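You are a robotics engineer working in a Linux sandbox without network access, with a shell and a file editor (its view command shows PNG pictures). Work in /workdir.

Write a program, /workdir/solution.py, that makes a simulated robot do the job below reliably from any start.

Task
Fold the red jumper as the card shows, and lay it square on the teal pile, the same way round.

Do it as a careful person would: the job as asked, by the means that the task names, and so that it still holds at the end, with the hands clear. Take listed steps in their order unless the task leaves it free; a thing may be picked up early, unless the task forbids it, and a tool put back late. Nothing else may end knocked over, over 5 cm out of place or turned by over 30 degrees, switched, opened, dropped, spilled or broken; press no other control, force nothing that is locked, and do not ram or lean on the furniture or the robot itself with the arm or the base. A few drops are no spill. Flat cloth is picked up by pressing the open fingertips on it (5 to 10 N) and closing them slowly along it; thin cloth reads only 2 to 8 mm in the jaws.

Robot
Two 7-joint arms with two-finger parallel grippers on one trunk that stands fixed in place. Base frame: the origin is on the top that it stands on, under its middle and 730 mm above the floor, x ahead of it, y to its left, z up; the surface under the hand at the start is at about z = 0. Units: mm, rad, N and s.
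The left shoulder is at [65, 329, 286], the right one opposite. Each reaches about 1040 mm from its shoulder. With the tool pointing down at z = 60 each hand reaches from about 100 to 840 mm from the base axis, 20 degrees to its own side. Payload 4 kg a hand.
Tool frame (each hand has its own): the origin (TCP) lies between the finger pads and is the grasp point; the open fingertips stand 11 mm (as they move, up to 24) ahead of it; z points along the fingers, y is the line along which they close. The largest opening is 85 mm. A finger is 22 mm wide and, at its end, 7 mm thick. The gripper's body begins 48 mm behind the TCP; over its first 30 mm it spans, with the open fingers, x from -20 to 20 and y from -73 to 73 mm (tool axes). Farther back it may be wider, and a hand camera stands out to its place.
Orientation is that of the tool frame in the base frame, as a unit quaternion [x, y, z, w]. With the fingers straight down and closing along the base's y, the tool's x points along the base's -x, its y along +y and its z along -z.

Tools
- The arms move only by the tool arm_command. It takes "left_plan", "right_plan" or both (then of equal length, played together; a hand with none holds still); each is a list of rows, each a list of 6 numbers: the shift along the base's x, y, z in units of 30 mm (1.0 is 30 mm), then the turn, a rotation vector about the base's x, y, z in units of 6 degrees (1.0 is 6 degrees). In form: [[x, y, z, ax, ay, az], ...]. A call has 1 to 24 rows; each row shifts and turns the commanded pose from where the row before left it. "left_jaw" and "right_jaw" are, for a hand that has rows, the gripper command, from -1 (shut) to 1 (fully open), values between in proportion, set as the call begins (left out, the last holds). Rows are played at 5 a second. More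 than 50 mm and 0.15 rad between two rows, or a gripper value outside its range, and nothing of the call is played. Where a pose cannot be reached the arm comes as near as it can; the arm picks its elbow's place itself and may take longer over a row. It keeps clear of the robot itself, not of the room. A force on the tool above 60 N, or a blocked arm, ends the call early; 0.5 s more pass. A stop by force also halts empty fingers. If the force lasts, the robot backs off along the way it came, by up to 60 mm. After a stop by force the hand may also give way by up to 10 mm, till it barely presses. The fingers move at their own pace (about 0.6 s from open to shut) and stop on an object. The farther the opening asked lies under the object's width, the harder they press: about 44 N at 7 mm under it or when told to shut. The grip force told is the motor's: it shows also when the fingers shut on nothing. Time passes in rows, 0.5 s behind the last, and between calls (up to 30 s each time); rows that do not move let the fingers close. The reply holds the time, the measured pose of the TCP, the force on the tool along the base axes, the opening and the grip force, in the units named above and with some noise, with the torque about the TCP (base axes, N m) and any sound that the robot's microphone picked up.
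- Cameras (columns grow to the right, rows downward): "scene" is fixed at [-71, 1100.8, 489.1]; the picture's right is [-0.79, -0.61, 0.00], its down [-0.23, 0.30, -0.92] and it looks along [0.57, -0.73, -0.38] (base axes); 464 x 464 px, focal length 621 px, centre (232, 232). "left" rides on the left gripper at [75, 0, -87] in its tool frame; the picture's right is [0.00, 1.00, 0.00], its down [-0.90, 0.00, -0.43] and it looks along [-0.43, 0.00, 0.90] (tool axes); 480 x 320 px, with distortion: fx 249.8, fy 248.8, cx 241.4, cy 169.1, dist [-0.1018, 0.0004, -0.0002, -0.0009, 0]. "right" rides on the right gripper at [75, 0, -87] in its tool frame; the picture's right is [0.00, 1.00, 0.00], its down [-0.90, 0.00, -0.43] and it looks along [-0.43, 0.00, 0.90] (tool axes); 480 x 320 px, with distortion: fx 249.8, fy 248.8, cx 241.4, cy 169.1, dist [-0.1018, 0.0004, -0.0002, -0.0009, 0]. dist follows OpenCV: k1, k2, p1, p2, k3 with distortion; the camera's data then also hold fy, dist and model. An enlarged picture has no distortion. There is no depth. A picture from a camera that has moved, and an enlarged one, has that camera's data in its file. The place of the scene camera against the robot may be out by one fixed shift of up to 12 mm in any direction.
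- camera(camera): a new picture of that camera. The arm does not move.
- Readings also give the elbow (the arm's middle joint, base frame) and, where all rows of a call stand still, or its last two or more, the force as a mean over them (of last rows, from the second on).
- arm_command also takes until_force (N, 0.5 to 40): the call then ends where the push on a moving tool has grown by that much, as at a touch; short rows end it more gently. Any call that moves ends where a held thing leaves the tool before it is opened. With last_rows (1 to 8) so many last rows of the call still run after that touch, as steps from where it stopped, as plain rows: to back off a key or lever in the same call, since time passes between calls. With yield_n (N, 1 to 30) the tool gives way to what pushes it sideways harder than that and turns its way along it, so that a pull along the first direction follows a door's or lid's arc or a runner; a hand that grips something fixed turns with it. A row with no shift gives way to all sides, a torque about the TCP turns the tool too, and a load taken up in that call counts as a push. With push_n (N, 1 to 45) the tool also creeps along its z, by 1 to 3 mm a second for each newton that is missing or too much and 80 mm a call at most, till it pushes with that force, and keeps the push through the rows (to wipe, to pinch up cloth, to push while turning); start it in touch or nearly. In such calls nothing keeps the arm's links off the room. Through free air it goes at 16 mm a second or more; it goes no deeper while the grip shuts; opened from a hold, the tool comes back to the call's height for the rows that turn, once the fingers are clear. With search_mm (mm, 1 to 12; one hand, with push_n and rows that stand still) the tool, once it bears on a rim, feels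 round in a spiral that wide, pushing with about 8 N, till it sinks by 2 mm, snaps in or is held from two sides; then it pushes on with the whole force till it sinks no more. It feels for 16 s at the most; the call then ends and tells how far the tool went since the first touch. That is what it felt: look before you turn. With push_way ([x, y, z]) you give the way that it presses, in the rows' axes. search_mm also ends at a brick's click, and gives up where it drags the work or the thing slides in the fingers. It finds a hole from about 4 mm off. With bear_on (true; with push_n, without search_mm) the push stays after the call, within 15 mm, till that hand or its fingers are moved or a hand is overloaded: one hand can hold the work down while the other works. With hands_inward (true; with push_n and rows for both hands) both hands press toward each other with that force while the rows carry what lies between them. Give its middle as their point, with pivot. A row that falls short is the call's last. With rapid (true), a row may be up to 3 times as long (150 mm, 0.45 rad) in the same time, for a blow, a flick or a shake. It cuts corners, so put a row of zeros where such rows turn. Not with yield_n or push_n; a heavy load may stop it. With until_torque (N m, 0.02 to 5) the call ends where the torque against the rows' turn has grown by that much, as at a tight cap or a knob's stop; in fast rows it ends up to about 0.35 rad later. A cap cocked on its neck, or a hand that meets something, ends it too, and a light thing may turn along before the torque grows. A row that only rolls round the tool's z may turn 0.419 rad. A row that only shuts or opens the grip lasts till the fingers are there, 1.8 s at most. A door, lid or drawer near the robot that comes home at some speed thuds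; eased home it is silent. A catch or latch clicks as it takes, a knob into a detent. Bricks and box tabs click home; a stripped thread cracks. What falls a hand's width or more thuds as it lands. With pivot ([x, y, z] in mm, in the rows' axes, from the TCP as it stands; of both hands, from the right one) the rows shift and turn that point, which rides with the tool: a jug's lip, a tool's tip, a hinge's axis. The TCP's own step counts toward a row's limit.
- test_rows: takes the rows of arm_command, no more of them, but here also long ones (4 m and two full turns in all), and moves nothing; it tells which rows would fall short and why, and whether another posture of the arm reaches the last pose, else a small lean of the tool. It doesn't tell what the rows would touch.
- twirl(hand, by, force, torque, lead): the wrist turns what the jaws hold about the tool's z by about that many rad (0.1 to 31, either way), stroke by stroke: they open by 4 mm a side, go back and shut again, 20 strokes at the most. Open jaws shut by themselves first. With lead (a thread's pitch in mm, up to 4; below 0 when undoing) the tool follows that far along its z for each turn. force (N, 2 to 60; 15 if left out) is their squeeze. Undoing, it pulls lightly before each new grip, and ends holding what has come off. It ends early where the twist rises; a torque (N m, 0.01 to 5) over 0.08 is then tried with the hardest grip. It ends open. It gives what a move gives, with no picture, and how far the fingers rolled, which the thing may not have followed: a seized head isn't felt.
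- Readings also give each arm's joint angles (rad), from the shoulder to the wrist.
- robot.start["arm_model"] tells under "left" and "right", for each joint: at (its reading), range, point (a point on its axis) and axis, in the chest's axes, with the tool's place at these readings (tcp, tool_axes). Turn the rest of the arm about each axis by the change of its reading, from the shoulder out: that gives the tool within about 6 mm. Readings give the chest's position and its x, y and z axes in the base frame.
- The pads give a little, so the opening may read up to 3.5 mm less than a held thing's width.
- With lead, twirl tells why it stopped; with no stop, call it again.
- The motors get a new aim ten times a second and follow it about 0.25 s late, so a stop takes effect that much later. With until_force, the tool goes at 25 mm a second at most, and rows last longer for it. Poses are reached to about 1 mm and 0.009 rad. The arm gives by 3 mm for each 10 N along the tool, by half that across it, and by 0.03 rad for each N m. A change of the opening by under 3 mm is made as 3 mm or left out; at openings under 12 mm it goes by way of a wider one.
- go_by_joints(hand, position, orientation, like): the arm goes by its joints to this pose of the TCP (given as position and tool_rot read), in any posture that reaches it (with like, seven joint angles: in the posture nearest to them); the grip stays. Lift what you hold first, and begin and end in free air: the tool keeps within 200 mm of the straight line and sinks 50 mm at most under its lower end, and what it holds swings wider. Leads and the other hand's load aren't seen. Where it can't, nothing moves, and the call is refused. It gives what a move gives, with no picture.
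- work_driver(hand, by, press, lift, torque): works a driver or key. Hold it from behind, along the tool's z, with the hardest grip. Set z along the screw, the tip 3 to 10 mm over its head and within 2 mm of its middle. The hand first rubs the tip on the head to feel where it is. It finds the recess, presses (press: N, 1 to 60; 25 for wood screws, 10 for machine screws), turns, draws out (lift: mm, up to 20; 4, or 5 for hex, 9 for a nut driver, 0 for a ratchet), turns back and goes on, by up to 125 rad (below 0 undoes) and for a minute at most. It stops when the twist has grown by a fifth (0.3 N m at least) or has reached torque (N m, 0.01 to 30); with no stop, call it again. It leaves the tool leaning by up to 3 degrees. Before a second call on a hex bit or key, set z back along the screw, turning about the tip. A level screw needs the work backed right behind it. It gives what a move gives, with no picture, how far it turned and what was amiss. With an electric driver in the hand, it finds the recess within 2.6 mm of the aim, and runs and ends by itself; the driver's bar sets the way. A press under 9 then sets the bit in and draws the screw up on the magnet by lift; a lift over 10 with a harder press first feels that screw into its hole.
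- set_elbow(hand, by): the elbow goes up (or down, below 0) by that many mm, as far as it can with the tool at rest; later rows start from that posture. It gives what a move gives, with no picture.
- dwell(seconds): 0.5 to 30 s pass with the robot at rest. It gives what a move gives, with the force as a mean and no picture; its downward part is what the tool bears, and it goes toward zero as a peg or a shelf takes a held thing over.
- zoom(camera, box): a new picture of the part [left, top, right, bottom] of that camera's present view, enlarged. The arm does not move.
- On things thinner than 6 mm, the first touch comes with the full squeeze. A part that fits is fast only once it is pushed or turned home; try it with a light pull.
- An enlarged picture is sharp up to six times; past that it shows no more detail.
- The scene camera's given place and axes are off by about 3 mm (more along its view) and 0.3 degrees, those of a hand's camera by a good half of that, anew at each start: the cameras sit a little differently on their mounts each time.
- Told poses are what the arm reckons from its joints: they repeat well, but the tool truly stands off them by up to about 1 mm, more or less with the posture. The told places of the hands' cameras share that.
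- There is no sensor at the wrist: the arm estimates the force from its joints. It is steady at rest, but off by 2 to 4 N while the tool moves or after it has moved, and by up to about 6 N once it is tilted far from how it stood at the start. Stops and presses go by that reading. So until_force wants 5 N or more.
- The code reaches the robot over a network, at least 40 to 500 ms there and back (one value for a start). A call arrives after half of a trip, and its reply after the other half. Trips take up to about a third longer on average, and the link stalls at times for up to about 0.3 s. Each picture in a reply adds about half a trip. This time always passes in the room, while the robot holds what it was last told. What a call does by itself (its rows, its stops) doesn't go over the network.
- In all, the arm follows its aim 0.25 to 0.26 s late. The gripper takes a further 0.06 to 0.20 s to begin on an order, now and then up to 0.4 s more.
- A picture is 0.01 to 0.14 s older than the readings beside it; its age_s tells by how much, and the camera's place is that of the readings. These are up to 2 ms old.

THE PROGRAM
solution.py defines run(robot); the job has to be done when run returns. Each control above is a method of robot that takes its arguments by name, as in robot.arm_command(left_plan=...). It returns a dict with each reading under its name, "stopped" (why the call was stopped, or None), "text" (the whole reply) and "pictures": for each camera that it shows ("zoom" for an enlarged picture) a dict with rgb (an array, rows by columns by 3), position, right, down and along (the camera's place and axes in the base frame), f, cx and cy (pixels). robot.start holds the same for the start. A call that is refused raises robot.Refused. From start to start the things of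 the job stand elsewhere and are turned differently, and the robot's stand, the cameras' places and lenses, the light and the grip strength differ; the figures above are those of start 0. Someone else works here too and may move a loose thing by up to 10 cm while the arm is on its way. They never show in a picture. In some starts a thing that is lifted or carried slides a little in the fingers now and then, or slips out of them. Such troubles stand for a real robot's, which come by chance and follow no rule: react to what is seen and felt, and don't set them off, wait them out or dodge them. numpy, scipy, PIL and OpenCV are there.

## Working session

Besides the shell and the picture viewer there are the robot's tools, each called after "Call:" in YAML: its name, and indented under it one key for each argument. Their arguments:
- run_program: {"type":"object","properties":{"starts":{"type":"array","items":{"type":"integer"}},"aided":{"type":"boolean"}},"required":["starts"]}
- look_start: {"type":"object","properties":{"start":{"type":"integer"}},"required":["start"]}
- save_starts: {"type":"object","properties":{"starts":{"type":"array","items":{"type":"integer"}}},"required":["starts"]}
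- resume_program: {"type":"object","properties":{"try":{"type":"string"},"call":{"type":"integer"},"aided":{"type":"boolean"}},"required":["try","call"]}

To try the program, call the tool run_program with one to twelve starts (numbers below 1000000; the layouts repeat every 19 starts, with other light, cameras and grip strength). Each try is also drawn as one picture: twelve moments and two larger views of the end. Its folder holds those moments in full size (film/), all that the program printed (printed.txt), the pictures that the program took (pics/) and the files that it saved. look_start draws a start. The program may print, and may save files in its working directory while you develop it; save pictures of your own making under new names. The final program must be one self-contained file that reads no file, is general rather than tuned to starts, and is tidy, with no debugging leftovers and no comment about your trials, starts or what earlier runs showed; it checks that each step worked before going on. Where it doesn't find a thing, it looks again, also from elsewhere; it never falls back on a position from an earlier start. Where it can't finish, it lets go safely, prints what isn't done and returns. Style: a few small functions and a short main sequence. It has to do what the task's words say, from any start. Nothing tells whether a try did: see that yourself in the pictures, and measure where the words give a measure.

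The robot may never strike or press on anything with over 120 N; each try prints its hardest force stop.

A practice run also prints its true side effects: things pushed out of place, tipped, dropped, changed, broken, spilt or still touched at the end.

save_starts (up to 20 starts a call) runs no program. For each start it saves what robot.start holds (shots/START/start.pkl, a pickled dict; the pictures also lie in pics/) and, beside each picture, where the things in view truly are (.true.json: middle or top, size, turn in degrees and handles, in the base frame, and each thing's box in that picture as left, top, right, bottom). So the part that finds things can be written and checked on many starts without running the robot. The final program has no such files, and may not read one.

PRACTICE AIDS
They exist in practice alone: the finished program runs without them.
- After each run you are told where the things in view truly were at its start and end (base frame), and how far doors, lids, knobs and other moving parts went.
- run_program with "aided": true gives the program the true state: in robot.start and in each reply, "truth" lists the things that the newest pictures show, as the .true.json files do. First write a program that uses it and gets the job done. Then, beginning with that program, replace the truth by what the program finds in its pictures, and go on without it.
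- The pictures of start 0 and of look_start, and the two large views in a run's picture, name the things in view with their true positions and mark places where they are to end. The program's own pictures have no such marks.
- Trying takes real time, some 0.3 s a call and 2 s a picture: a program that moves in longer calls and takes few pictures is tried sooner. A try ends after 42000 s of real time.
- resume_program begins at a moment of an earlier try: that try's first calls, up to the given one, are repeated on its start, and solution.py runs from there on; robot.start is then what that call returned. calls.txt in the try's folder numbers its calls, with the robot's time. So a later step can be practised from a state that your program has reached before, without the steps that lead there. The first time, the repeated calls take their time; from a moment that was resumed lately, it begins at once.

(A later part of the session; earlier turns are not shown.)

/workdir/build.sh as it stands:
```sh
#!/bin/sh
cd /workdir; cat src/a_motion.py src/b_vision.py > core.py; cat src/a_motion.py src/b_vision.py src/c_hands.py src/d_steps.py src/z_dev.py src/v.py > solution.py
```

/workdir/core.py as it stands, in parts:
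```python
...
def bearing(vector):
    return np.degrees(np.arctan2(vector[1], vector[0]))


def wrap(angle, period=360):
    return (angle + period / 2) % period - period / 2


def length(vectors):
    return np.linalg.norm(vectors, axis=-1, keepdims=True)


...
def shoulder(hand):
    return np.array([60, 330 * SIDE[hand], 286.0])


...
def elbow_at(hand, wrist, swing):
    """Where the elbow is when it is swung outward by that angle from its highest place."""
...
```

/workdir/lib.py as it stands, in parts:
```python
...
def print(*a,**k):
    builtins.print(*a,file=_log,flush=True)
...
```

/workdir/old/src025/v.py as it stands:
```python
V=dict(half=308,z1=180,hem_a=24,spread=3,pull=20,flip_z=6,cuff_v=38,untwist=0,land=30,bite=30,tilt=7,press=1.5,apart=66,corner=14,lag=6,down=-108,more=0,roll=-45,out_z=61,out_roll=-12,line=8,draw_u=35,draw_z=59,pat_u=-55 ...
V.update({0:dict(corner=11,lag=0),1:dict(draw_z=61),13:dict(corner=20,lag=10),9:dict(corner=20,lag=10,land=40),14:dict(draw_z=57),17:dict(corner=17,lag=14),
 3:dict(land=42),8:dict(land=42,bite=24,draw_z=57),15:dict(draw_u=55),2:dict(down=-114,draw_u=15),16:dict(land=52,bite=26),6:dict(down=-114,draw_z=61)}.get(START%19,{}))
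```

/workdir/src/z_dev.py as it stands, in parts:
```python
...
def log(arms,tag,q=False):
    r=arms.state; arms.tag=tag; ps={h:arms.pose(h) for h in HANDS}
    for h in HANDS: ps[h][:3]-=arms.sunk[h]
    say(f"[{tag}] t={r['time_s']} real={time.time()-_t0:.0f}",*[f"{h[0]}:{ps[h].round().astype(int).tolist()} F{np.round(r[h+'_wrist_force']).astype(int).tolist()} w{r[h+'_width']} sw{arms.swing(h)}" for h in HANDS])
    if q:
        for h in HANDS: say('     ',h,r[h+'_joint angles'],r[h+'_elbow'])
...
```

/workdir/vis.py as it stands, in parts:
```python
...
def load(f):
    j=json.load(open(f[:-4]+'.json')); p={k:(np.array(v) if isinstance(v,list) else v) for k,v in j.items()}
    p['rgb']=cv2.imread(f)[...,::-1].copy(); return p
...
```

Call:
run_program:
  starts: [26,64,29,67,28,32,21,36]
  aided: true

```text
start 26: the program ran to its end; ended at 569 s after 229 calls; force stops 0; side effects: none; picture: runs/027_start26/film.png
truly, at the start (base frame, mm): red jumper middle [355.0, 73.0, 24.0], its own corners (two of the hem, then the upper outer ends) [[355.0, 171.0, 5.0], [455.0, -1.0, 3.0], [386.0, 34.0, 9.0], [302.0, 60.0, 3.0]], the middle of its top edge [417.0, 106.0, 1.0], 20% lying open; folding card middle [459.0, 474.0, 133.0], turned -92.0 degrees; folded teal jumper middle [186.0, 491.0, 38.0], turned -83.0 degrees; folded teal jumper middle [189.0, 505.0, 13.0], turned -85.0 degrees
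truly, at the end (base frame, mm): red jumper middle [339.0, -518.0, 22.0], its own corners (two of the hem, then the upper outer ends) [[278.0, -474.0, 3.0], [412.0, -467.0, 4.0], [378.0, -547.0, 8.0], [304.0, -542.0, 22.0]], the middle of its top edge [389.0, -462.0, 2.0], 18% lying open; folded teal jumper middle [186.0, 491.0, 38.0], turned -83.0 degrees; folded teal jumper middle [189.0, 505.0, 13.0], turned -85.0 degrees; folding card middle [459.0, 474.0, 133.0], turned -92.0 degrees

start 64: the program ran to its end; ended at 503 s after 216 calls; force stops 1, the hardest at 60 N; side effects: none; picture: runs/027_start64/film.png
truly, at the start (base frame, mm): red jumper middle [355.0, 73.0, 24.0], its own corners (two of the hem, then the upper outer ends) [[355.0, 170.0, 5.0], [455.0, -1.0, 3.0], [386.0, 34.0, 9.0], [302.0, 60.0, 3.0]], the middle of its top edge [417.0, 105.0, 1.0], 20% lying open; folding card middle [459.0, 474.0, 133.0], turned -92.0 degrees; folded teal jumper middle [186.0, 491.0, 38.0], turned -83.0 degrees; folded teal jumper middle [189.0, 504.0, 13.0], turned -85.0 degrees
truly, at the end (base frame, mm): red jumper middle [332.0, -518.0, 21.0], its own corners (two of the hem, then the upper outer ends) [[270.0, -483.0, 4.0], [386.0, -388.0, 5.0], [365.0, -571.0, 19.0], [299.0, -545.0, 17.0]], the middle of its top edge [364.0, -506.0, 10.0], 20% lying open; folded teal jumper middle [186.0, 491.0, 38.0], turned -83.0 degrees; folded teal jumper middle [189.0, 504.0, 13.0], turned -85.0 degrees; folding card middle [459.0, 474.0, 133.0], turned -92.0 degrees

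start 29: the program ran to its end; ended at 199 s after 93 calls; force stops 0; side effects: pressed on ledge with the arm or base; picture: runs/027_start29/film.png
truly, at the start (base frame, mm): red jumper middle [417.0, 257.0, 24.0], its own corners (two of the hem, then the upper outer ends) [[463.0, 343.0, 5.0], [471.0, 146.0, 3.0], [426.0, 208.0, 9.0], [364.0, 271.0, 3.0]], the middle of its top edge [487.0, 257.0, 1.0], 20% lying open
truly, at the end (base frame, mm): red jumper middle [389.0, -357.0, 19.0], its own corners (two of the hem, then the upper outer ends) [[385.0, -251.0, 7.0], [466.0, -263.0, 8.0], [392.0, -415.0, 16.0], [331.0, -373.0, 2.0]], the middle of its top edge [450.0, -372.0, 8.0], 22% lying open
The jumper is not folded onto the pile: a move ended 117 mm short (stopped in row 3 (right hand): the arm was blocked (upper arm on something outside); the commanded pose is now the measured one)

start 67: the program ran to its end; ended at 279 s after 113 calls; force stops 0; side effects: none; picture: runs/027_start67/film.png
truly, at the start (base frame, mm): red jumper middle [417.0, 257.0, 24.0], its own corners (two of the hem, then the upper outer ends) [[463.0, 343.0, 5.0], [471.0, 146.0, 3.0], [426.0, 208.0, 9.0], [365.0, 270.0, 3.0]], the middle of its top edge [487.0, 257.0, 1.0], 20% lying open; folded teal jumper middle [229.0, 645.0, 38.0], turned -123.0 degrees; folded teal jumper middle [236.0, 647.0, 13.0], turned -125.0 degrees; folding card middle [510.0, 670.0, 133.0], turned -90.0 degrees
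truly, at the end (base frame, mm): red jumper middle [392.0, -355.0, 20.0], its own corners (two of the hem, then the upper outer ends) [[399.0, -246.0, 7.0], [470.0, -307.0, 6.0], [400.0, -404.0, 14.0], [335.0, -369.0, 13.0]], the middle of its top edge [455.0, -373.0, 7.0], 19% lying open
The jumper is not folded onto the pile: a move ended 133 mm short (stopped in row 2 (left hand): the arm was blocked (upper arm on something outside); the commanded pose is now the measured one)

start 28: the program ran to its end; ended at 412 s after 180 calls; force stops 0; side effects: none; picture: runs/027_start28/film.png
truly, at the start (base frame, mm): red jumper middle [459.0, 272.0, 24.0], its own corners (two of the hem, then the upper outer ends) [[469.0, 369.0, 5.0], [550.0, 189.0, 3.0], [485.0, 230.0, 9.0], [404.0, 265.0, 3.0]], the middle of its top edge [524.0, 298.0, 1.0], 20% lying open; folded teal jumper middle [330.0, 678.0, 38.0], turned -81.0 degrees; folded teal jumper middle [333.0, 694.0, 13.0], turned -84.0 degrees; folding card middle [610.0, 702.0, 133.0], turned -90.0 degrees
truly, at the end (base frame, mm): red jumper middle [469.0, -326.0, 21.0], its own corners (two of the hem, then the upper outer ends) [[418.0, -289.0, 4.0], [538.0, -274.0, 5.0], [503.0, -364.0, 11.0], [423.0, -342.0, 18.0]], the middle of its top edge [517.0, -319.0, 6.0], 17% lying open; folded teal jumper middle [330.0, 678.0, 38.0], turned -81.0 degrees; folded teal jumper middle [333.0, 694.0, 13.0], turned -84.0 degrees; folding card middle [610.0, 702.0, 133.0], turned -90.0 degrees

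start 32: the program ran to its end; ended at 383 s after 170 calls; force stops 0; side effects: none; picture: runs/027_start32/film.png
truly, at the start (base frame, mm): red jumper middle [481.0, 312.0, 24.0], its own corners (two of the hem, then the upper outer ends) [[479.0, 409.0, 5.0], [582.0, 241.0, 3.0], [512.0, 274.0, 9.0], [428.0, 298.0, 3.0]], the middle of its top edge [542.0, 346.0, 1.0], 20% lying open; folded teal jumper middle [328.0, 644.0, 38.0], turned -90.0 degrees; folding card middle [606.0, 684.0, 133.0], turned -88.0 degrees; folded teal jumper middle [335.0, 652.0, 13.0], turned -93.0 degrees
truly, at the end (base frame, mm): red jumper middle [482.0, -342.0, 21.0], its own corners (two of the hem, then the upper outer ends) [[420.0, -310.0, 4.0], [553.0, -289.0, 6.0], [527.0, -375.0, 9.0], [433.0, -355.0, 19.0]], the middle of its top edge [529.0, -290.0, 2.0], 18% lying open; folded teal jumper middle [328.0, 644.0, 38.0], turned -90.0 degrees; folded teal jumper middle [335.0, 652.0, 13.0], turned -93.0 degrees; folding card middle [606.0, 684.0, 133.0], turned -88.0 degrees

start 21: the program ran to its end; ended at 356 s after 162 calls; force stops 0; side effects: none; picture: runs/027_start21/film.png
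truly, at the start (base frame, mm): red jumper middle [384.0, -32.0, 24.0], its own corners (two of the hem, then the upper outer ends) [[404.0, 64.0, 5.0], [466.0, -124.0, 3.0], [405.0, -76.0, 9.0], [329.0, -33.0, 3.0]], the middle of its top edge [451.0, -12.0, 1.0], 20% lying open; folding card middle [554.0, 309.0, 133.0], turned -91.0 degrees; folded teal jumper middle [274.0, 418.0, 38.0], turned -115.0 degrees
truly, at the end (base frame, mm): red jumper middle [400.0, -648.0, 20.0], its own corners (two of the hem, then the upper outer ends) [[391.0, -540.0, 7.0], [472.0, -590.0, 7.0], [420.0, -695.0, 13.0], [354.0, -669.0, 2.0]], the middle of its top edge [437.0, -652.0, 4.0], 19% lying open; folded teal jumper middle [274.0, 418.0, 38.0], turned -115.0 degrees; folded teal jumper middle [278.0, 421.0, 13.0], turned -118.0 degrees; folding card middle [554.0, 309.0, 133.0], turned -91.0 degrees

start 36: the program ran to its end; ended at 328 s after 152 calls; force stops 0; side effects: none; picture: runs/027_start36/film.png
truly, at the start (base frame, mm): red jumper middle [502.0, 233.0, 24.0], its own corners (two of the hem, then the upper outer ends) [[504.0, 330.0, 5.0], [601.0, 158.0, 3.0], [532.0, 193.0, 9.0], [449.0, 221.0, 3.0]], the middle of its top edge [565.0, 265.0, 1.0], 20% lying open; folding card middle [610.0, 620.0, 133.0], turned -90.0 degrees; folded teal jumper middle [329.0, 684.0, 38.0], turned -115.0 degrees; folded teal jumper middle [333.0, 688.0, 13.0], turned -118.0 degrees
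truly, at the end (base frame, mm): red jumper middle [490.0, -409.0, 22.0], its own corners (two of the hem, then the upper outer ends) [[433.0, -372.0, 4.0], [564.0, -325.0, 6.0], [529.0, -446.0, 9.0], [449.0, -437.0, 18.0]], the middle of its top edge [539.0, -365.0, 2.0], 17% lying open; folded teal jumper middle [329.0, 684.0, 38.0], turned -115.0 degrees; folded teal jumper middle [333.0, 688.0, 13.0], turned -118.0 degrees; folding card middle [610.0, 620.0, 133.0], turned -90.0 degrees
```

```bash
cd /workdir && cat > my/trouble.py <<'E'
import sys,glob,re
for run in sorted(glob.glob(f'/workdir/runs/{sys.argv[1]}_*')):
    L=open(run+'/log.txt').read().split('\n'); s=int(run.split('start')[-1].split('_')[0]); print('==',s,'L',s%19,'elbow calls',sum('    elbow' in l for l in L),'last',[l[:22] for l in L if l.startswith('[')][-1]); n=0
    for i,l in enumerate(L):
        if ('TROUBLE' in l or 'REFUSED' in l) and 'held thing' not in l:
            n+=1
            if n>int(sys.argv[2]): break
            prev=[x for x in L[:i] if 'fault' in x or 'variant' in x or 'tips' in x][-1:]; tag=[x[:10] for x in L[:i] if x.startswith('[')][-1:]
            l=re.sub(r'(\d)\.\d(?=[,\]])',r'\1',l).replace('; the commanded pose is now the measured one','').replace('out of reach, approached as far as the arm can','OOR'); l=re.sub(r'(\.\d\d)\d',r'\1',l)
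            print('  after',[p.split(' fault')[0].strip()[:18] for p in prev],tag,l.strip()[8:400])
E
python3 my/trouble.py 027 3
```

```text
== 21 L 2 elbow calls 8 last [end] t=356.0 real=926
== 26 L 7 elbow calls 24 last [end] t=568.8 real=152
  after ['tips [354.9 150.5]'] ['[heap held'] go_by_joints stopped (right hand): the arm was blocked [] [([365, 155, 203], [0.46, 0.22, -0.05, 1.96, 0.00, 0.94, 1.11], [145, 293, 696]), ([429, 0, 248], [-2.01, -0.47, -2.57, 1.51, -0.15, 1.10, -1.96], [129, -147, 658])]
  after ['lay_out'] ['[flipped] '] set_elbow stopped (left hand): the arm was blocked (upper arm on something outside) ['left hand OOR: row 1'] [([492, 103, 31], [0.74, 0.77, 0.38, 1.77, -0.42, 0.62, 1.46], [280, 134, 585]), ([492, -127, 33], [1.06, 0.92, 0.97, 1.86, -1.03, 0.84, -1.14], [233, -37, 533])]
  after ['lay_out'] ['[flipped] '] set_elbow stopped (left hand): the arm was blocked (upper arm on something outside) ['left hand OOR: row 1'] [([489, 98, 30], [0.74, 0.76, 0.36, 1.77, -0.40, 0.61, 1.43], [279, 135, 586]), ([492, -127, 33], [1.05, 0.92, 0.97, 1.86, -1.03, 0.84, -1.14], [233, -37, 533])]
== 28 L 9 elbow calls 7 last [end] t=411.7 real=133
  after ['tips [464.6 351.2]'] ['[pinched] '] arm_command stopped in row 4 (right hand): the arm was blocked (upper arm on something outside) [] [([335, 421, 343], [0.14, -0.06, 0.44, 1.79, 0.02, 1, -1.15], [36, 339, 706]), ([333, -214, 340], [1.44, -0.09, 0.97, 1.80, 0.08, 1.39, 1.00], [64, -364, 705])]
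== 29 L 10 elbow calls 15 last [laid] t=188.8 real=10
  after ['turn_hem_out'] ['[laid] t=1'] arm_command stopped in row 3 (right hand): the arm was blocked (upper arm on something outside) [] [([273, 41, 49], [1.32, 0.75, 0.25, 1.82, 0.13, 0.92, -1.21], [135, 49, 590]), ([547, 34, 36], [0.32, 0.86, -0.25, 1.63, -0.34, 0.36, -0.18], [365, -231, 559])]
  after ['turn_hem_out'] ['[laid] t=1'] arm_command stopped in row 3 (right hand): the arm was blocked (upper arm on something outside) [] [([268, 44, 91], [1.33, 0.66, 0.25, 1.82, 0.14, 1.02, -1.20], [125, 75, 615]), ([527, 22, 30], [0.33, 0.86, -0.23, 1.62, -0.34, 0.45, -0.22], [364, -231, 559])]
  after ['turn_hem_out'] ['[laid] t=1'] arm_command stopped in row 3 (right hand): the arm was blocked (upper arm on something outside) [] [([268, 44, 111], [1.34, 0.62, 0.26, 1.80, 0.14, 1.07, -1.20], [122, 89, 624]), ([508, 8, 29], [0.33, 0.86, -0.20, 1.59, -0.33, 0.59, -0.28], [364, -229, 557])]
== 32 L 13 elbow calls 6 last [end] t=383.2 real=134
== 36 L 17 elbow calls 0 last [end] t=327.5 real=102
== 64 L 7 elbow calls 20 last [end] t=502.5 real=114
  after ['tips [351.5 155.5]'] ['[heap held'] go_by_joints stopped (right hand): the arm was blocked [] [([361, 160, 204], [0.48, 0.21, -0.03, 1.97, 0.02, 0.95, 1.09], [142, 292, 696]), ([427, 9, 256], [-1.91, -0.46, -2.46, 1.52, -0.19, 1.08, -1.96], [109, -142, 659])]
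  after ['lay_out'] ['[flipped] '] set_elbow stopped (left hand): the arm was blocked (upper arm on something outside) ['left hand OOR: row 1'] [([491, 103, 31], [0.74, 0.76, 0.36, 1.77, -0.38, 0.61, 1.41], [279, 136, 588]), ([492, -126, 32], [1.04, 0.90, 0.93, 1.85, -0.98, 0.81, -1.18], [236, -45, 540])]
  after ['lay_out'] ['[flipped] '] set_elbow stopped (left hand): the arm was blocked (upper arm on something outside) ['left hand OOR: row 1'] [([526, 99, 33], [0.74, 0.77, 0.36, 1.77, -0.35, 0.49, 1.39], [280, 134, 586]), ([525, -127, 30], [1.03, 0.90, 0.90, 1.87, -1.07, 0.66, -1.11], [238, -47, 540])]
== 67 L 10 elbow calls 18 last [laid] t=268.5 real=12
  after ['fold_side left'] ['[laid] t=2'] arm_command stopped in row 2 (left hand): the arm was blocked (upper arm on something outside) [] [([579, -16, 30], [0.44, 0.84, -0.14, 1.86, 0.05, -0.17, -0.65], [346, 199, 565]), ([314, -20, 39], [1.27, 0.81, 0.25, 1.73, 0.17, 0.93, -1.19], [155, -36, 573])]
  after ['fold_side left'] ['[laid] t=2'] arm_command stopped in row 2 (left hand): the arm was blocked (upper arm on something outside) [] [([578, -16, 29], [0.44, 0.84, -0.14, 1.85, 0.05, -0.16, -0.65], [346, 199, 565]), ([313, -23, 45], [1.27, 0.80, 0.25, 1.73, 0.17, 0.94, -1.19], [153, -40, 576])]
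  after ['fold_side left'] ['[laid] t=2'] arm_command stopped in row 2 (left hand): the arm was blocked (upper arm on something outside) [] [([578, -15, 28], [0.44, 0.84, -0.14, 1.85, 0.05, -0.15, -0.65], [346, 199, 565]), ([312, -23, 49], [1.27, 0.79, 0.25, 1.73, 0.17, 0.95, -1.19], [153, -42, 578])]
```

```bash
cd /workdir && ./build.sh && cat > my/drift.py <<'E'
import sys,pickle; sys.path.insert(0,'/workdir')
import numpy as np, core as S
from scipy.spatial.transform import Rotation as R
model,rec=pickle.load(open('/workdir/runs/026_start25/rec.pkl','rb'))
def links(hand,wrist,turn,swing):
    elbow=S.elbow_at(hand,wrist,swing); upper=elbow-S.shoulder(hand)
    ahead=np.sign(upper[:2]@(wrist-S.shoulder(hand))[:2])
    j1,j2=np.radians(S.bearing(ahead*upper)),ahead*np.arccos(upper[2]/421)
    link=R.from_euler('ZY',[j1,j2]); fore=link.inv().apply(wrist-elbow)
    j3,j4=np.radians(S.bearing(fore)),np.arccos(fore[2]/np.linalg.norm(fore)); link=link*R.from_euler('ZY',[j3,j4])
    return np.array([j1,j2,j3,j4,*(link.inv()*turn).as_euler('ZYZ')])
def sw(h,st):
    w=np.array(st[h+'_position'])-R.from_quat(st[h+'_tool_rot']).apply([0,0,310]); return np.argmin(S.length(S.elbow_at(h,w,np.arange(-90,91)[:,None])-st[h+'_elbow']))-90
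def predict(h,st,plan,W):
    p=np.array(st[h+'_position']); t=R.from_quat(st[h+'_tool_rot']); s=sw(h,st); q=links(h,p-t.apply([0,0,310]),t,s)
    for r in np.array(plan):
        p=p+30*r[:3]; t=R.from_rotvec(6*r[3:],degrees=True)*t; w=p-t.apply([0,0,310])
        a,b=(S.wrap(links(h,w,t,s+d)-q,np.pi)*W for d in (0,1)); n=b-a; s-=np.clip(n@a/(n@n),-6,6); q=links(h,w,t,s)
    return s
for W in (np.ones(7),np.array([1,1,1,1,.6,.6,.6]),np.array([1,1,1,1,1.4,1.4,1.4])):
    out=[]
    for (_,_,a),(name,kw,b) in zip(rec,rec[1:]):
        if name!='arm_command': continue
        for h in S.HANDS:
            if h+'_plan' in kw and len(kw[h+'_plan'])>1: out.append((sw(h,a),sw(h,b),round(predict(h,a,kw[h+'_plan'],W))))
    o=np.array(out); print(W,'rms drift',np.std(o[:,1]-o[:,0]).round(1),'rms err',np.sqrt(np.mean((o[:,2]-o[:,1])**2)).round(1),'max',abs(o[:,2]-o[:,1]).max())
    if W[4]==1: print(' '.join(f'{a}>{b}({c})' for a,b,c in out))
E
python3 my/drift.py
```

```text
Traceback (most recent call last):
  File "/workdir/my/drift.py", line 25, in <module>
    if h+'_plan' in kw and len(kw[h+'_plan'])>1: out.append((sw(h,a),sw(h,b),round(predict(h,a,kw[h+'_plan'],W))))
                                                             ~~^^^^^
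  File "/workdir/my/drift.py", line 13, in sw
    w=np.array(st[h+'_position'])-R.from_quat(st[h+'_tool_rot']).apply([0,0,310]); return np.argmin(S.length(S.elbow_at(h,w,np.arange(-90,91)[:,None])-st[h+'_elbow']))-90
               ~~^^^^^^^^^^^^^^^
KeyError: 'left_position'
```

```bash
cd /workdir && ls && cat build.sh && wc -l src/*.py && cat src/a_motion.py
```

```text
__pycache__
build.sh
core.py
kin.py
lib.py
lib2.py
my
old
pics
runs
shots
solution.py
src
start0
vis.py
#!/bin/sh
cd /workdir; cat src/a_motion.py src/b_vision.py > core.py; cat src/a_motion.py src/b_vision.py src/c_hands.py src/d_steps.py src/z_dev.py src/v.py > solution.py
  306 src/a_motion.py
  130 src/b_vision.py
   89 src/c_hands.py
  345 src/d_steps.py
    2 src/v.py
   37 src/x_air.py
   27 src/x_elbow.py
   51 src/z_dev.py
  987 total
"""Folds the red jumper as the card shows and lays it on the teal pile.

Lengths are in mm and angles in degrees. A pose is that of the shut fingertips:
x, y, z, the heading of the hand's camera, and how far the tool points off the
vertical along x and y. On the jumper, u runs from the neck to the hem and v to
the robot's left.
"""
import cv2
import numpy as np
from scipy.spatial.transform import Rotation, Slerp

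HANDS = ('left', 'right')
SIDE = {'left': 1, 'right': -1}
OTHER = {'left': 'right', 'right': 'left'}

UPPER_ARM, FOREARM, HAND, TIP = 421, 314, 334, 24
CARD_HALF, CARD_HEIGHT, CARD_SLOPE = 210, 265, 0.5
CARD_TO_WALL, CARD_TO_CORNER, SHELF_DEPTH, SHELF_HEIGHT = 223, 1180, 250, 608
NEAREST, FARTHEST, MOST_BEND = 256, 722, 1.94


class Trouble(Exception):
    """A step did not work."""


# ---------------------------------------------------------------- geometry

def unit(angle):
    return np.array([np.cos(np.radians(angle)), np.sin(np.radians(angle))])


def bearing(vector):
    return np.degrees(np.arctan2(vector[1], vector[0]))


def wrap(angle, period=360):
    return (angle + period / 2) % period - period / 2


def length(vectors):
    return np.linalg.norm(vectors, axis=-1, keepdims=True)


class Frame:
    """Axes u, v on the table."""

    def __init__(self, origin, angle):
        self.origin, self.angle = np.array(origin, float), angle
        self.u, self.v = unit(angle), unit(angle + 90)

    def at(self, u, v):
        return self.origin + u * self.u + v * self.v

    def local(self, points):
        return (points - self.origin) @ np.array([self.u, self.v]).T


def pose(xy, z, heading, lean=(0, 0)):
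    return np.array([*xy, z, heading, *lean], float)


def shifted(p, xy=(0, 0), z=0):
    return p + pose(xy, z, 0)


def rotation(p):
    lean = np.stack([p[..., 5], -p[..., 4], 0 * p[..., 4]], -1)
    turn = Rotation.from_rotvec(p[..., 3:4] * [0, 0, 1], degrees=True)
    return Rotation.from_rotvec(lean, degrees=True) * turn * Rotation.from_quat([1, 0, 0, 0])


def shoulder(hand):
    return np.array([60, 330 * SIDE[hand], 286.0])


def wrist_at(p):
    return p[..., :3] - rotation(p).apply([0, 0, HAND])


def hand_parts(path, wrist):
    """The middles of the gripper's body and of its camera."""
    body = path[:, :3] + (wrist - path[:, :3]) / 3
    return body, body + 75 * np.c_[unit(path[:, 3]).T, 0 * path[:, 3]]


def drawn_back(width):
    """How far the open fingertips stand behind the shut ones."""
    return np.interp(width, [0, 20, 40, 60, 85], [0, 0.4, 2.1, 5.6, 13])


def elbow_at(hand, wrist, swing):
    """Where the elbow is when it is swung outward by that angle from its highest place."""
    reach = length(wrist - shoulder(hand))
    along = (wrist - shoulder(hand)) / reach
    out = np.cross([0, 0, 1], along)
    out /= length(out)
    foot = (UPPER_ARM ** 2 - FOREARM ** 2 + reach ** 2) / (2 * reach)
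    radius = np.sqrt(np.maximum(UPPER_ARM ** 2 - foot ** 2, 1))
    up, aside = unit(swing)
    return shoulder(hand) + foot * along + radius * (up * np.cross(along, out) + aside * SIDE[hand] * out)


def joint_angles(hand, p, swing):
    wrist = wrist_at(p)
    elbow = elbow_at(hand, wrist, swing)
    upper = elbow - shoulder(hand)
    ahead = np.sign(upper[:2] @ (wrist - shoulder(hand))[:2])
    j1, j2 = np.radians(bearing(ahead * upper)), ahead * np.arccos(upper[2] / UPPER_ARM)
    link = Rotation.from_euler('ZY', [j1, j2])
    fore = link.inv().apply(wrist - elbow)
    j3, j4 = np.radians(bearing(fore)), np.arccos(fore[2] / length(fore)[0])
    link = link * Rotation.from_euler('ZY', [j3, j4])
    j5, j6, j7 = (link.inv() * rotation(p)).as_euler('ZYZ')
    k = SIDE[hand]
    return np.array([-k * j1, j2, k * j3, j4, k * j5, j6, k * wrap(j7 - np.pi, 2 * np.pi)])


# ---------------------------------------------------------------- moving

class Arms:
    """Moves the hands along paths and keeps wrists and elbows clear of the room."""

    def __init__(self, robot):
        self.robot, self.state = robot, robot.start
        self.card = None
        self.heading, self.sunk = {}, dict.fromkeys(HANDS, 0)
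        for hand in HANDS:
            azimuth = bearing(np.array(self.state[hand + '_position']) - shoulder(hand))
            self.heading[hand] = azimuth - SIDE[hand] * np.degrees(self.state[hand + '_joint angles'][6])

    @property
    def wall(self):
        return self.card[0] + CARD_TO_WALL

    def pose(self, hand):
        tool = Rotation.from_quat(self.state[hand + '_tool_rot'])
        axis = tool.apply([0, 0, 1])
        lean = unit(bearing(axis)) * np.degrees(np.arccos(np.clip(-axis[2], -1, 1)))
        upright = Rotation.from_rotvec([-lean[1], lean[0], 0], degrees=True) * tool
        heading = self.heading[hand] + wrap(bearing(upright.apply([1, 0, 0])) - self.heading[hand])
        return np.array([*(self.state[hand + '_position'] + TIP * axis + self.sunk[hand]), heading, *lean])

    def width(self, hand):
        return self.state[hand + '_width']

    def overlap(self, points, radius):
        """How far, along x, balls at these points reach into the wall, its shelf or the card."""
        x, y, z = (points + [radius, 0, 0]).T
        shelf = np.minimum(x - (self.wall - SHELF_DEPTH), 3 * (z + radius - SHELF_HEIGHT))
        card = np.min([x + radius / 4 - self.card[0] - CARD_SLOPE * np.minimum(z, CARD_HEIGHT),
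                       2 * (CARD_HEIGHT + radius - z), 2 * (CARD_HALF + radius - abs(y - self.card[1]))], 0)
        return np.max([x - self.wall, shelf, card, 0 * x], 0)

    def swing(self, hand):
        """By how much the elbow is swung outward now."""
        elbows = elbow_at(hand, wrist_at(self.pose(hand)), np.arange(-90, 91)[:, None])
        return np.argmin(length(elbows - self.state[hand + '_elbow'])) - 90

    def elbow_overlap(self, hand, wrists, swing):
        """How far, for each place of the wrist, the elbow reaches into the shelf and into the side wall."""
        x, y, z = elbow_at(hand, wrists, swing).T
        gap = np.hypot(np.maximum(self.wall - SHELF_DEPTH - x, 0), np.maximum(SHELF_HEIGHT - z, 0))
        return np.maximum([85 - gap, self.card[1] - CARD_TO_CORNER + 133 - y], 0)

    def elbow_fault(self, hand, wrists, swing, margin):
        return max(self.elbow_overlap(hand, wrists, swing + off).max() for off in (-margin, 0, margin))

    def clear_swing(self, hand, wrists, near):
        return min(range(-33, 61, 3), key=lambda a: self.elbow_fault(hand, wrists, a, 9) + abs(a - near) / 20 + 2 * max(a - max(near, 33), 0))

    def swing_elbow(self, hand, swing):
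        """Lifts or lowers the elbow toward that swing, as far as that goes without passing over the top."""
        wrist, now = wrist_at(self.pose(hand)), self.swing(hand)
        aim = np.sign(now) * max(swing * np.sign(now), 12)
        if abs(aim - now) > 5 and (swing * now > 0 or abs(now) > 12):
            by = elbow_at(hand, wrist, aim)[2] - elbow_at(hand, wrist, now)[2]
            self.state = self.robot.set_elbow(hand=hand, by=float(by))

    def mind_elbow(self, hand, wrists):
        """Swings the elbow out of the way of what it would meet with the wrist at these places."""
        now = self.swing(hand)
        if self.elbow_fault(hand, wrists, now, 4) > 0:
            swing = self.clear_swing(hand, wrists, now)
            say('    elbow', hand, now, '->', swing, wrists[-1].round())  # dev
            self.swing_elbow(hand, swing)
            if self.pose(hand)[2] > 45 and abs(self.swing(hand) - swing) > 6:
                self.go_by_joints(hand, self.pose(hand), np.clip(swing, -12, 12))
                self.swing_elbow(hand, swing)

    def wrist_push(self, hand, paths, wrists):
        """The shift that takes the wrist into reach, and it and the camera away from all that they could meet."""
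        tips, wrist = paths[hand][:, :3], wrists[hand]
        (body, camera), (other_body, other_camera) = (hand_parts(paths[h], wrists[h]) for h in (hand, OTHER[hand]))
        reach = length(wrist - shoulder(hand))
        push = (wrist - shoulder(hand)) / reach * (np.clip(reach, NEAREST, FARTHEST) - reach)
        shelf = np.minimum(*(self.elbow_overlap(hand, wrist, swing)[0] for swing in (-22, 22)))
        push[:, 0] -= np.max([self.overlap(wrist, 68), 3 * self.overlap(camera, 26), 2 * shelf], 0)
        for h, part, room in ((hand, 0.4, 130), (OTHER[hand], 0.4, 135), (OTHER[hand], 1, 175)):
            off = (tips + part * (wrist - tips) - shoulder(h)) * [1, 1, 0]
            push[:, :1] += np.maximum(room - length(off), 0) / part
        forearm = (wrist - elbow_at(hand, wrist, 0)) / FOREARM
        bend = np.arccos(np.clip((forearm * (tips - wrist)).sum(1, keepdims=True) / HAND, -1, 1))
        push -= forearm * 150 * np.maximum(bend - MOST_BEND, 0)
        for off, room in ((wrist - wrists[OTHER[hand]], 175), (camera - other_body, 88), (body - other_camera, 88)):
            push += off / length(off) * np.maximum(room - length(off), 0) * 88 / room
        return push

    def eased(self, paths):
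        """The tool's turns along the paths, leant no more than the wrists need."""
        count = len(next(iter(paths.values())))
        both = {h: paths.get(h, np.tile(self.pose(h), (count, 1))) for h in HANDS}
        wanted = {h: -rotation(both[h]).apply([0, 0, 1]) for h in HANDS}
        wrist = {h: both[h][:, :3] + HAND * wanted[h] for h in HANDS}
        for _ in range(150):
            for h, path in paths.items():
                back = wrist[h] + 0.6 * self.wrist_push(h, both, wrist) - path[:, :3]
                wrist[h][1:] = (path[:, :3] + HAND * back / length(back))[1:]
        turns = {}
        for h, path in paths.items():
            back = (wrist[h] - path[:, :3]) / HAND
            least = np.c_[np.cross(wanted[h], back), 1 + (wanted[h] * back).sum(1)]
            turns[h] = Rotation.from_quat(least) * rotation(path)
        return turns

    def leant(self, hand, p):
        """The pose, leant across the fingers where that brings it into reach and leaves both tips level."""
        def cost(q):
            reach = length(wrist_at(q) - shoulder(hand))[0]
            return abs(reach - np.clip(reach, NEAREST, FARTHEST)) + 2 * length(q - p)[0]
        return min((p + pose((0, 0), 0, 0, a * unit(p[3])) for a in range(-28, 29)), key=cost)

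    def touching(self, goals, width, press):
        """The goals at the height where the lowest fingertip is that far into the table."""
        turns = self.eased({h: np.array([shifted(g, z=-press - g[2])] * 2) for h, g in goals.items()})
        corners = [[x, y * (width / 2 + 7), -drawn_back(width)] for x in (-11, 11) for y in (-1, 1)]
        return {h: pose(g[:2], -press - turns[h][1].apply(corners)[:, 2].min(), g[3], g[4:]) for h, g in goals.items()}

    def rows(self, goals, step, turn):
        """Places and turns of the tool, one for each row, through the goals."""
        knots = len(next(iter(goals.values())))
        fine = np.linspace(0, knots, 24 * knots + 1)
        paths = {h: np.array([np.interp(fine, range(knots + 1), c) for c in np.vstack([self.pose(h), g]).T]).T
                 for h, g in goals.items()}
        for h, path in paths.items():
            out = path[1:, :3] - shoulder(h)
            path[1:, :2] -= (out / length(out) * np.maximum(length(out) - (FARTHEST + HAND - 6), 0))[:, :2]
        turns = self.eased(paths)
        places = {h: paths[h][:, :3] - turns[h].apply([0, 0, TIP]) for h in paths}
        cost = [length(np.diff(places[h], axis=0))[:, 0] / step for h in paths]
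        cost += [np.degrees((turns[h][1:] * turns[h][:-1].inv()).magnitude()) / turn for h in paths]
        clock = np.r_[0, np.cumsum(np.max(cost, 0) + 1e-6)]
        stops = clock[::24]
        ticks = np.concatenate([[0]] + [np.linspace(a, b, int(np.ceil(b - a)) + 1)[1:] for a, b in zip(stops, stops[1:])])
        return {h: (np.array([np.interp(ticks, clock, c) for c in places[h].T]).T,
                    Slerp(clock, turns[h])(np.minimum(ticks, clock[-1]))) for h in paths}

    def move(self, goals, jaw=None, step=48, turn=8, pressing=False):
        """Takes each hand in goals through its pose or list of poses, both in step."""
        goals = {h: np.reshape(g, (-1, 6)) for h, g in goals.items()}
        rows = self.rows(goals, step, turn)
        count = len(next(iter(rows.values()))[0]) - 1
        wrists = {h: places - turns.apply([0, 0, HAND - TIP]) for h, (places, turns) in rows.items()}
        tight = any(self.elbow_fault(h, wrists[h], self.swing(h), 20) > 0 for h in rows)
        size = -(-count // -(-count // (6 if tight else 24)))
        for first in range(0, count, size):
            call, last = {}, min(first + size, count)
            for h, (places, turns) in rows.items():
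                self.mind_elbow(h, wrists[h][first:last + 4])
                spins = (turns[first + 1:last + 1] * turns[first:last].inv()).as_rotvec(degrees=True)
                call[h + '_plan'] = np.c_[np.diff(places[first:last + 1], axis=0) / 30, spins / 6].tolist()
                if jaw is not None:
                    call[h + '_jaw'] = jaw / 42.5 - 1
            self.state = self.robot.arm_command(**call)
            for h, (places, turns) in rows.items():
                self.sunk[h] = (places[last] - self.state[h + '_position']) * (pressing and not self.state['stopped'])
                for aim in turns[first + 1:last + 1].apply([1, 0, 0]):
                    self.heading[h] += wrap(bearing(aim) - self.heading[h])
            miss = max(length(places[last] - self.state[h + '_position'])[0] for h, (places, _) in rows.items())
            if miss > 30:
                raise Trouble(f"a move ended {miss:.0f} mm short ({self.state['stopped'] or 'out of reach'})")

    def hold(self, hands, jaw):
        self.move({h: self.pose(h) for h in hands}, jaw)

    def go_by_joints(self, hand, p, swing):
        try:
            self.state = self.robot.go_by_joints(hand=hand, position=self.state[hand + '_position'],
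                                                 orientation=rotation(p).as_quat().tolist(),
                                                 like=joint_angles(hand, p, swing).tolist())
            self.heading[hand] = p[3]
        except self.robot.Refused:
            return

    def unwind(self, hand, heading=None):
        """Brings a free arm into its plain posture, elbow up as far as there is room, and turns the hand."""
        p = self.pose(hand)
        p[3] = p[3] if heading is None else heading
        swing = self.clear_swing(hand, wrist_at(p)[None], 0)
        self.swing_elbow(hand, swing)
        if abs(joint_angles(hand, p, swing) - self.state[hand + '_joint angles']).max() > 0.45:
            self.go_by_joints(hand, p, swing)
        if abs(self.heading[hand] - p[3]) > 30:
            self.move({hand: p})

    def picture(self, camera):
        return self.robot.camera(camera=camera)['pictures'][camera]
```

```bash
cd /workdir && cat src/c_hands.py && cat src/v.py src/z_dev.py
```

```text
# ---------------------------------------------------------------- handling and looking

def arc(start, end, rise, count=6):
    """Poses over an arch from one pose to another."""
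    part = np.linspace(0, np.pi, count + 1)[1:, None]
    return start + (end - start) * (1 - np.cos(part)) / 2 + np.sin(part) * pose((0, 0), rise, 0)


def pinch(arms, grips, width, inward=(0, 0), press=0.5):
    """Presses the open fingertips on the cloth and shuts them, the outer one sliding inward to the grip."""
    slide = np.array(inward) * width / 2
    if any(arms.overlap(g[:3], 40) for g in grips.values()):
        raise Trouble('the jumper lies too near to the wall or the card')
    for again in range(3):
        grips = {h: arms.leant(h, shifted(g, again * 3 * np.array(inward))) for h, g in grips.items()}
        down = arms.touching({h: shifted(g, -slide) for h, g in grips.items()}, width, press + again)
        arms.move({h: [shifted(g, z=np.clip(arms.pose(h)[2], 60, 150)), shifted(g, z=50)] for h, g in down.items()}, jaw=width)
        arms.move(down, step=25, pressing=True)
        log(arms, 'down')  # dev
        arms.move({h: [g, g] for h, g in arms.touching(grips, 0, press + again).items()}, jaw=0, step=20, pressing=True)
        log(arms, 'shut')  # dev
        grips = {h: g for h, g in grips.items() if arms.width(h) < 1.2}
        if not grips:
            return
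        arms.hold(grips, width)
        arms.move({h: shifted(arms.pose(h), z=60) for h in grips})
    raise Trouble('the fingers did not catch the cloth')


def check_held(arms, hands):
    if any(arms.width(h) < 0.7 for h in hands):
        raise Trouble('the jumper slipped out of the fingers')


def let_go(arms, hands, way, width=26):
    """Opens the fingers, strokes the edge flat along that way and lifts them."""
    log(arms, 'laid')  # dev
    arms.hold(hands, width)
    arms.move({h: [shifted(arms.pose(h), way, 9), shifted(arms.pose(h), way, 75)] for h in hands})


def put_down(arms):
    """Lowers whatever the hands hold, opens them and lifts them clear."""
    holding = [h for h in HANDS if 0.7 < arms.width(h) < 20]
    for goal, hands, jaw in ((lambda p: shifted(p, z=min(100 - p[2], 0)), holding, None), (lambda p: p, HANDS, 40),
                             (lambda p: shifted(p, (-15, 0), max(170 - p[2], 0)), HANDS, 40)):
        try:
            if hands:
                arms.move({h: goal(arms.pose(h)) for h in hands}, jaw)
        except Trouble:
            continue


def aside(arms, hand, y):
    """A pose where the hand waits on its own side of the line y."""
    return pose((arms.wall - 360, y + 330 * SIDE[hand]), 220, 45 * SIDE[hand])


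def outward(hand, xy):
    """The heading that puts the camera on the hand's own side, as far as its wrist turns."""
    k = SIDE[hand]
    return k * min(90, 138 + k * bearing(xy - shoulder(hand)[:2]))


def look(arms, y, level=8):
    """The table points that the jumper covers, each half seen by the hand above it."""
    ways = {}
    for h, k in SIDE.items():
        p, xy = arms.pose(h), np.array([min(arms.wall - 360, 350), y + 130 * k])
        back = (np.clip(p[0], xy[0] - 60, xy[0] + 40), y + k * max(k * (p[1] - y), 130))
        ways[h] = [shifted(p, z=max(100 - p[2], 0)), pose(back, max(p[2], 170), outward(h, xy)),
                   pose(xy, 380, outward(h, xy), (0, 6 * k))]
    for part in (slice(2), 2):
        arms.move({h: way[part] for h, way in ways.items()}, jaw=40)
        for h in HANDS:
            arms.unwind(h)
    log(arms, 'look')  # dev
    left, right = (sample(p, redness(p), GRID, level) for p in map(arms.picture, HANDS))
    show_truth(arms)  # dev
    arms.move({h: shifted(arms.pose(h), z=-210) for h in HANDS})
    return largest_patch(np.where(GRID[..., 1] > y, left, right) > RED)


def look_down(arms, xy):
    """A picture from straight above that place, taken with the left hand leant clear of the shelf."""
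    arms.move({'left': pose(xy + [38, -50], 300, 90, (20, 12))})
    return arms.picture('left')
V=dict(half=308,z1=180,hem_a=24,spread=3,pull=20,flip_z=6,cuff_v=38,sweep=32,land=24,bite=36,tilt=7,press=1.5,apart=66,corner=16,lag=11,twist=0,down=-108,more=0,roll=-45,out_z=61,out_roll=-12,line=7,draw_u=25,draw_z=56.5,pat_u=-55,pat_z=59)
if START//19%2: V.update(twist=90,corner=12,lag=8)


# ================================================================ dev
import os, time, builtins, traceback
START=int(os.getcwd().split('start')[-1].split('_')[0]) if 'start' in os.getcwd() else int(os.environ.get('START',17))
_log=open('log.txt','a') if 'start' in os.getcwd() else None
_t0=time.time()
np.set_printoptions(suppress=True,precision=1,linewidth=200,legacy='1.25')
def say(*a): builtins.print(*a,file=_log,flush=True)
def log(arms,tag,q=False):
    r=arms.state; arms.tag=tag; ps={h:arms.pose(h) for h in HANDS}
    for h in HANDS: ps[h][:3]-=arms.sunk[h]
    say(f"[{tag}] t={r['time_s']} real={time.time()-_t0:.0f}",*[f"{h[0]}:{ps[h].round().astype(int).tolist()} F{np.round(r[h+'_wrist_force']).astype(int).tolist()} w{r[h+'_width']} sw{arms.swing(h)}" for h in HANDS])
    if q:
        for h in HANDS: say('     ',h,r[h+'_joint angles'],r[h+'_elbow'])
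class Spy:
    def __init__(s,robot): s.r=robot; s.start=robot.start; s.Refused=robot.Refused; s.known={}; s.n=0
    def __getattr__(s,name):
        def call(**kw):
            try: r=getattr(s.r,name)(**kw)
            except s.Refused as e: say('   REFUSED',name,e); raise
            for t in r.get('truth',[]): s.known[t['name']+(' top' if t['centre'][2]>30 and 'teal' in t['name'] else '')]=t
            bad=[f'{k}: {v}' for k,v in r.items() if 'out of reach' in k]
            if r.get('stopped') or (bad and name!='set_elbow'): say('   TROUBLE',name,r.get('stopped'),bad,[(r[h+'_position'],r[h+'_joint angles'],r[h+'_elbow']) for h in HANDS])
            return r
        return call
def show_truth(arms):
    t=arms.robot.known.get('red jumper')
    if t: say('    truth',*[f"{k}={np.array(t[k]).astype(int).tolist()}" for k in ('centre','own_corners','neck','top_z') if k in t],t.get('lies_open'))
def snap(arms,*cams):
    for c in cams: arms.picture(c)
def widths(q):
    out=[]
    for u in (30,55,100,160,220,280,340):
        try: out.append(f'{u}:{edge(q,1,1,u-8,u+8):.0f}/{edge(q,1,-1,u-8,u+8):.0f}')
        except Trouble: pass
    return ' '.join(out)+f' ends {q[:,0].min():.0f} {q[:,0].max():.0f}'
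def report(arms,pile,last=False):
    picture=look_down(arms,pile.origin)
    q=pile.local(largest_patch(sample(picture,redness(picture),GRID,76)>RED,15)); log(arms,'end')
    t=arms.robot.known.get('red jumper'); more=''
    if t: more=f"neck {pile.local(np.array(t['neck'][:2]))} z{t['neck'][2]} top {t['top_z']} cz {t['centre'][2]}"
    say('RESULT u',*[f'{edge(q,0,k,-70,70):.0f}' for k in (-1,1)],'v',*[f'{edge(q,1,k,-70,70):.0f}' for k in (-1,1)],'box',q.min(0),q.max(0),more,'pile',*pile.origin.round(),round(pile.angle))
    if t: say('    corners',pile.local(np.array(t['corners'])[:,:2]).round().tolist())
    if not last: return picture
    else:
        arms.move({'left':pose(pile.at(-10,170),100,pile.angle+90,-50*pile.v)},jaw=85); arms.picture('left'); arms.picture('scene')
_run=run
def run(robot):
    try: _run(robot)
    except Exception: say(traceback.format_exc())
```

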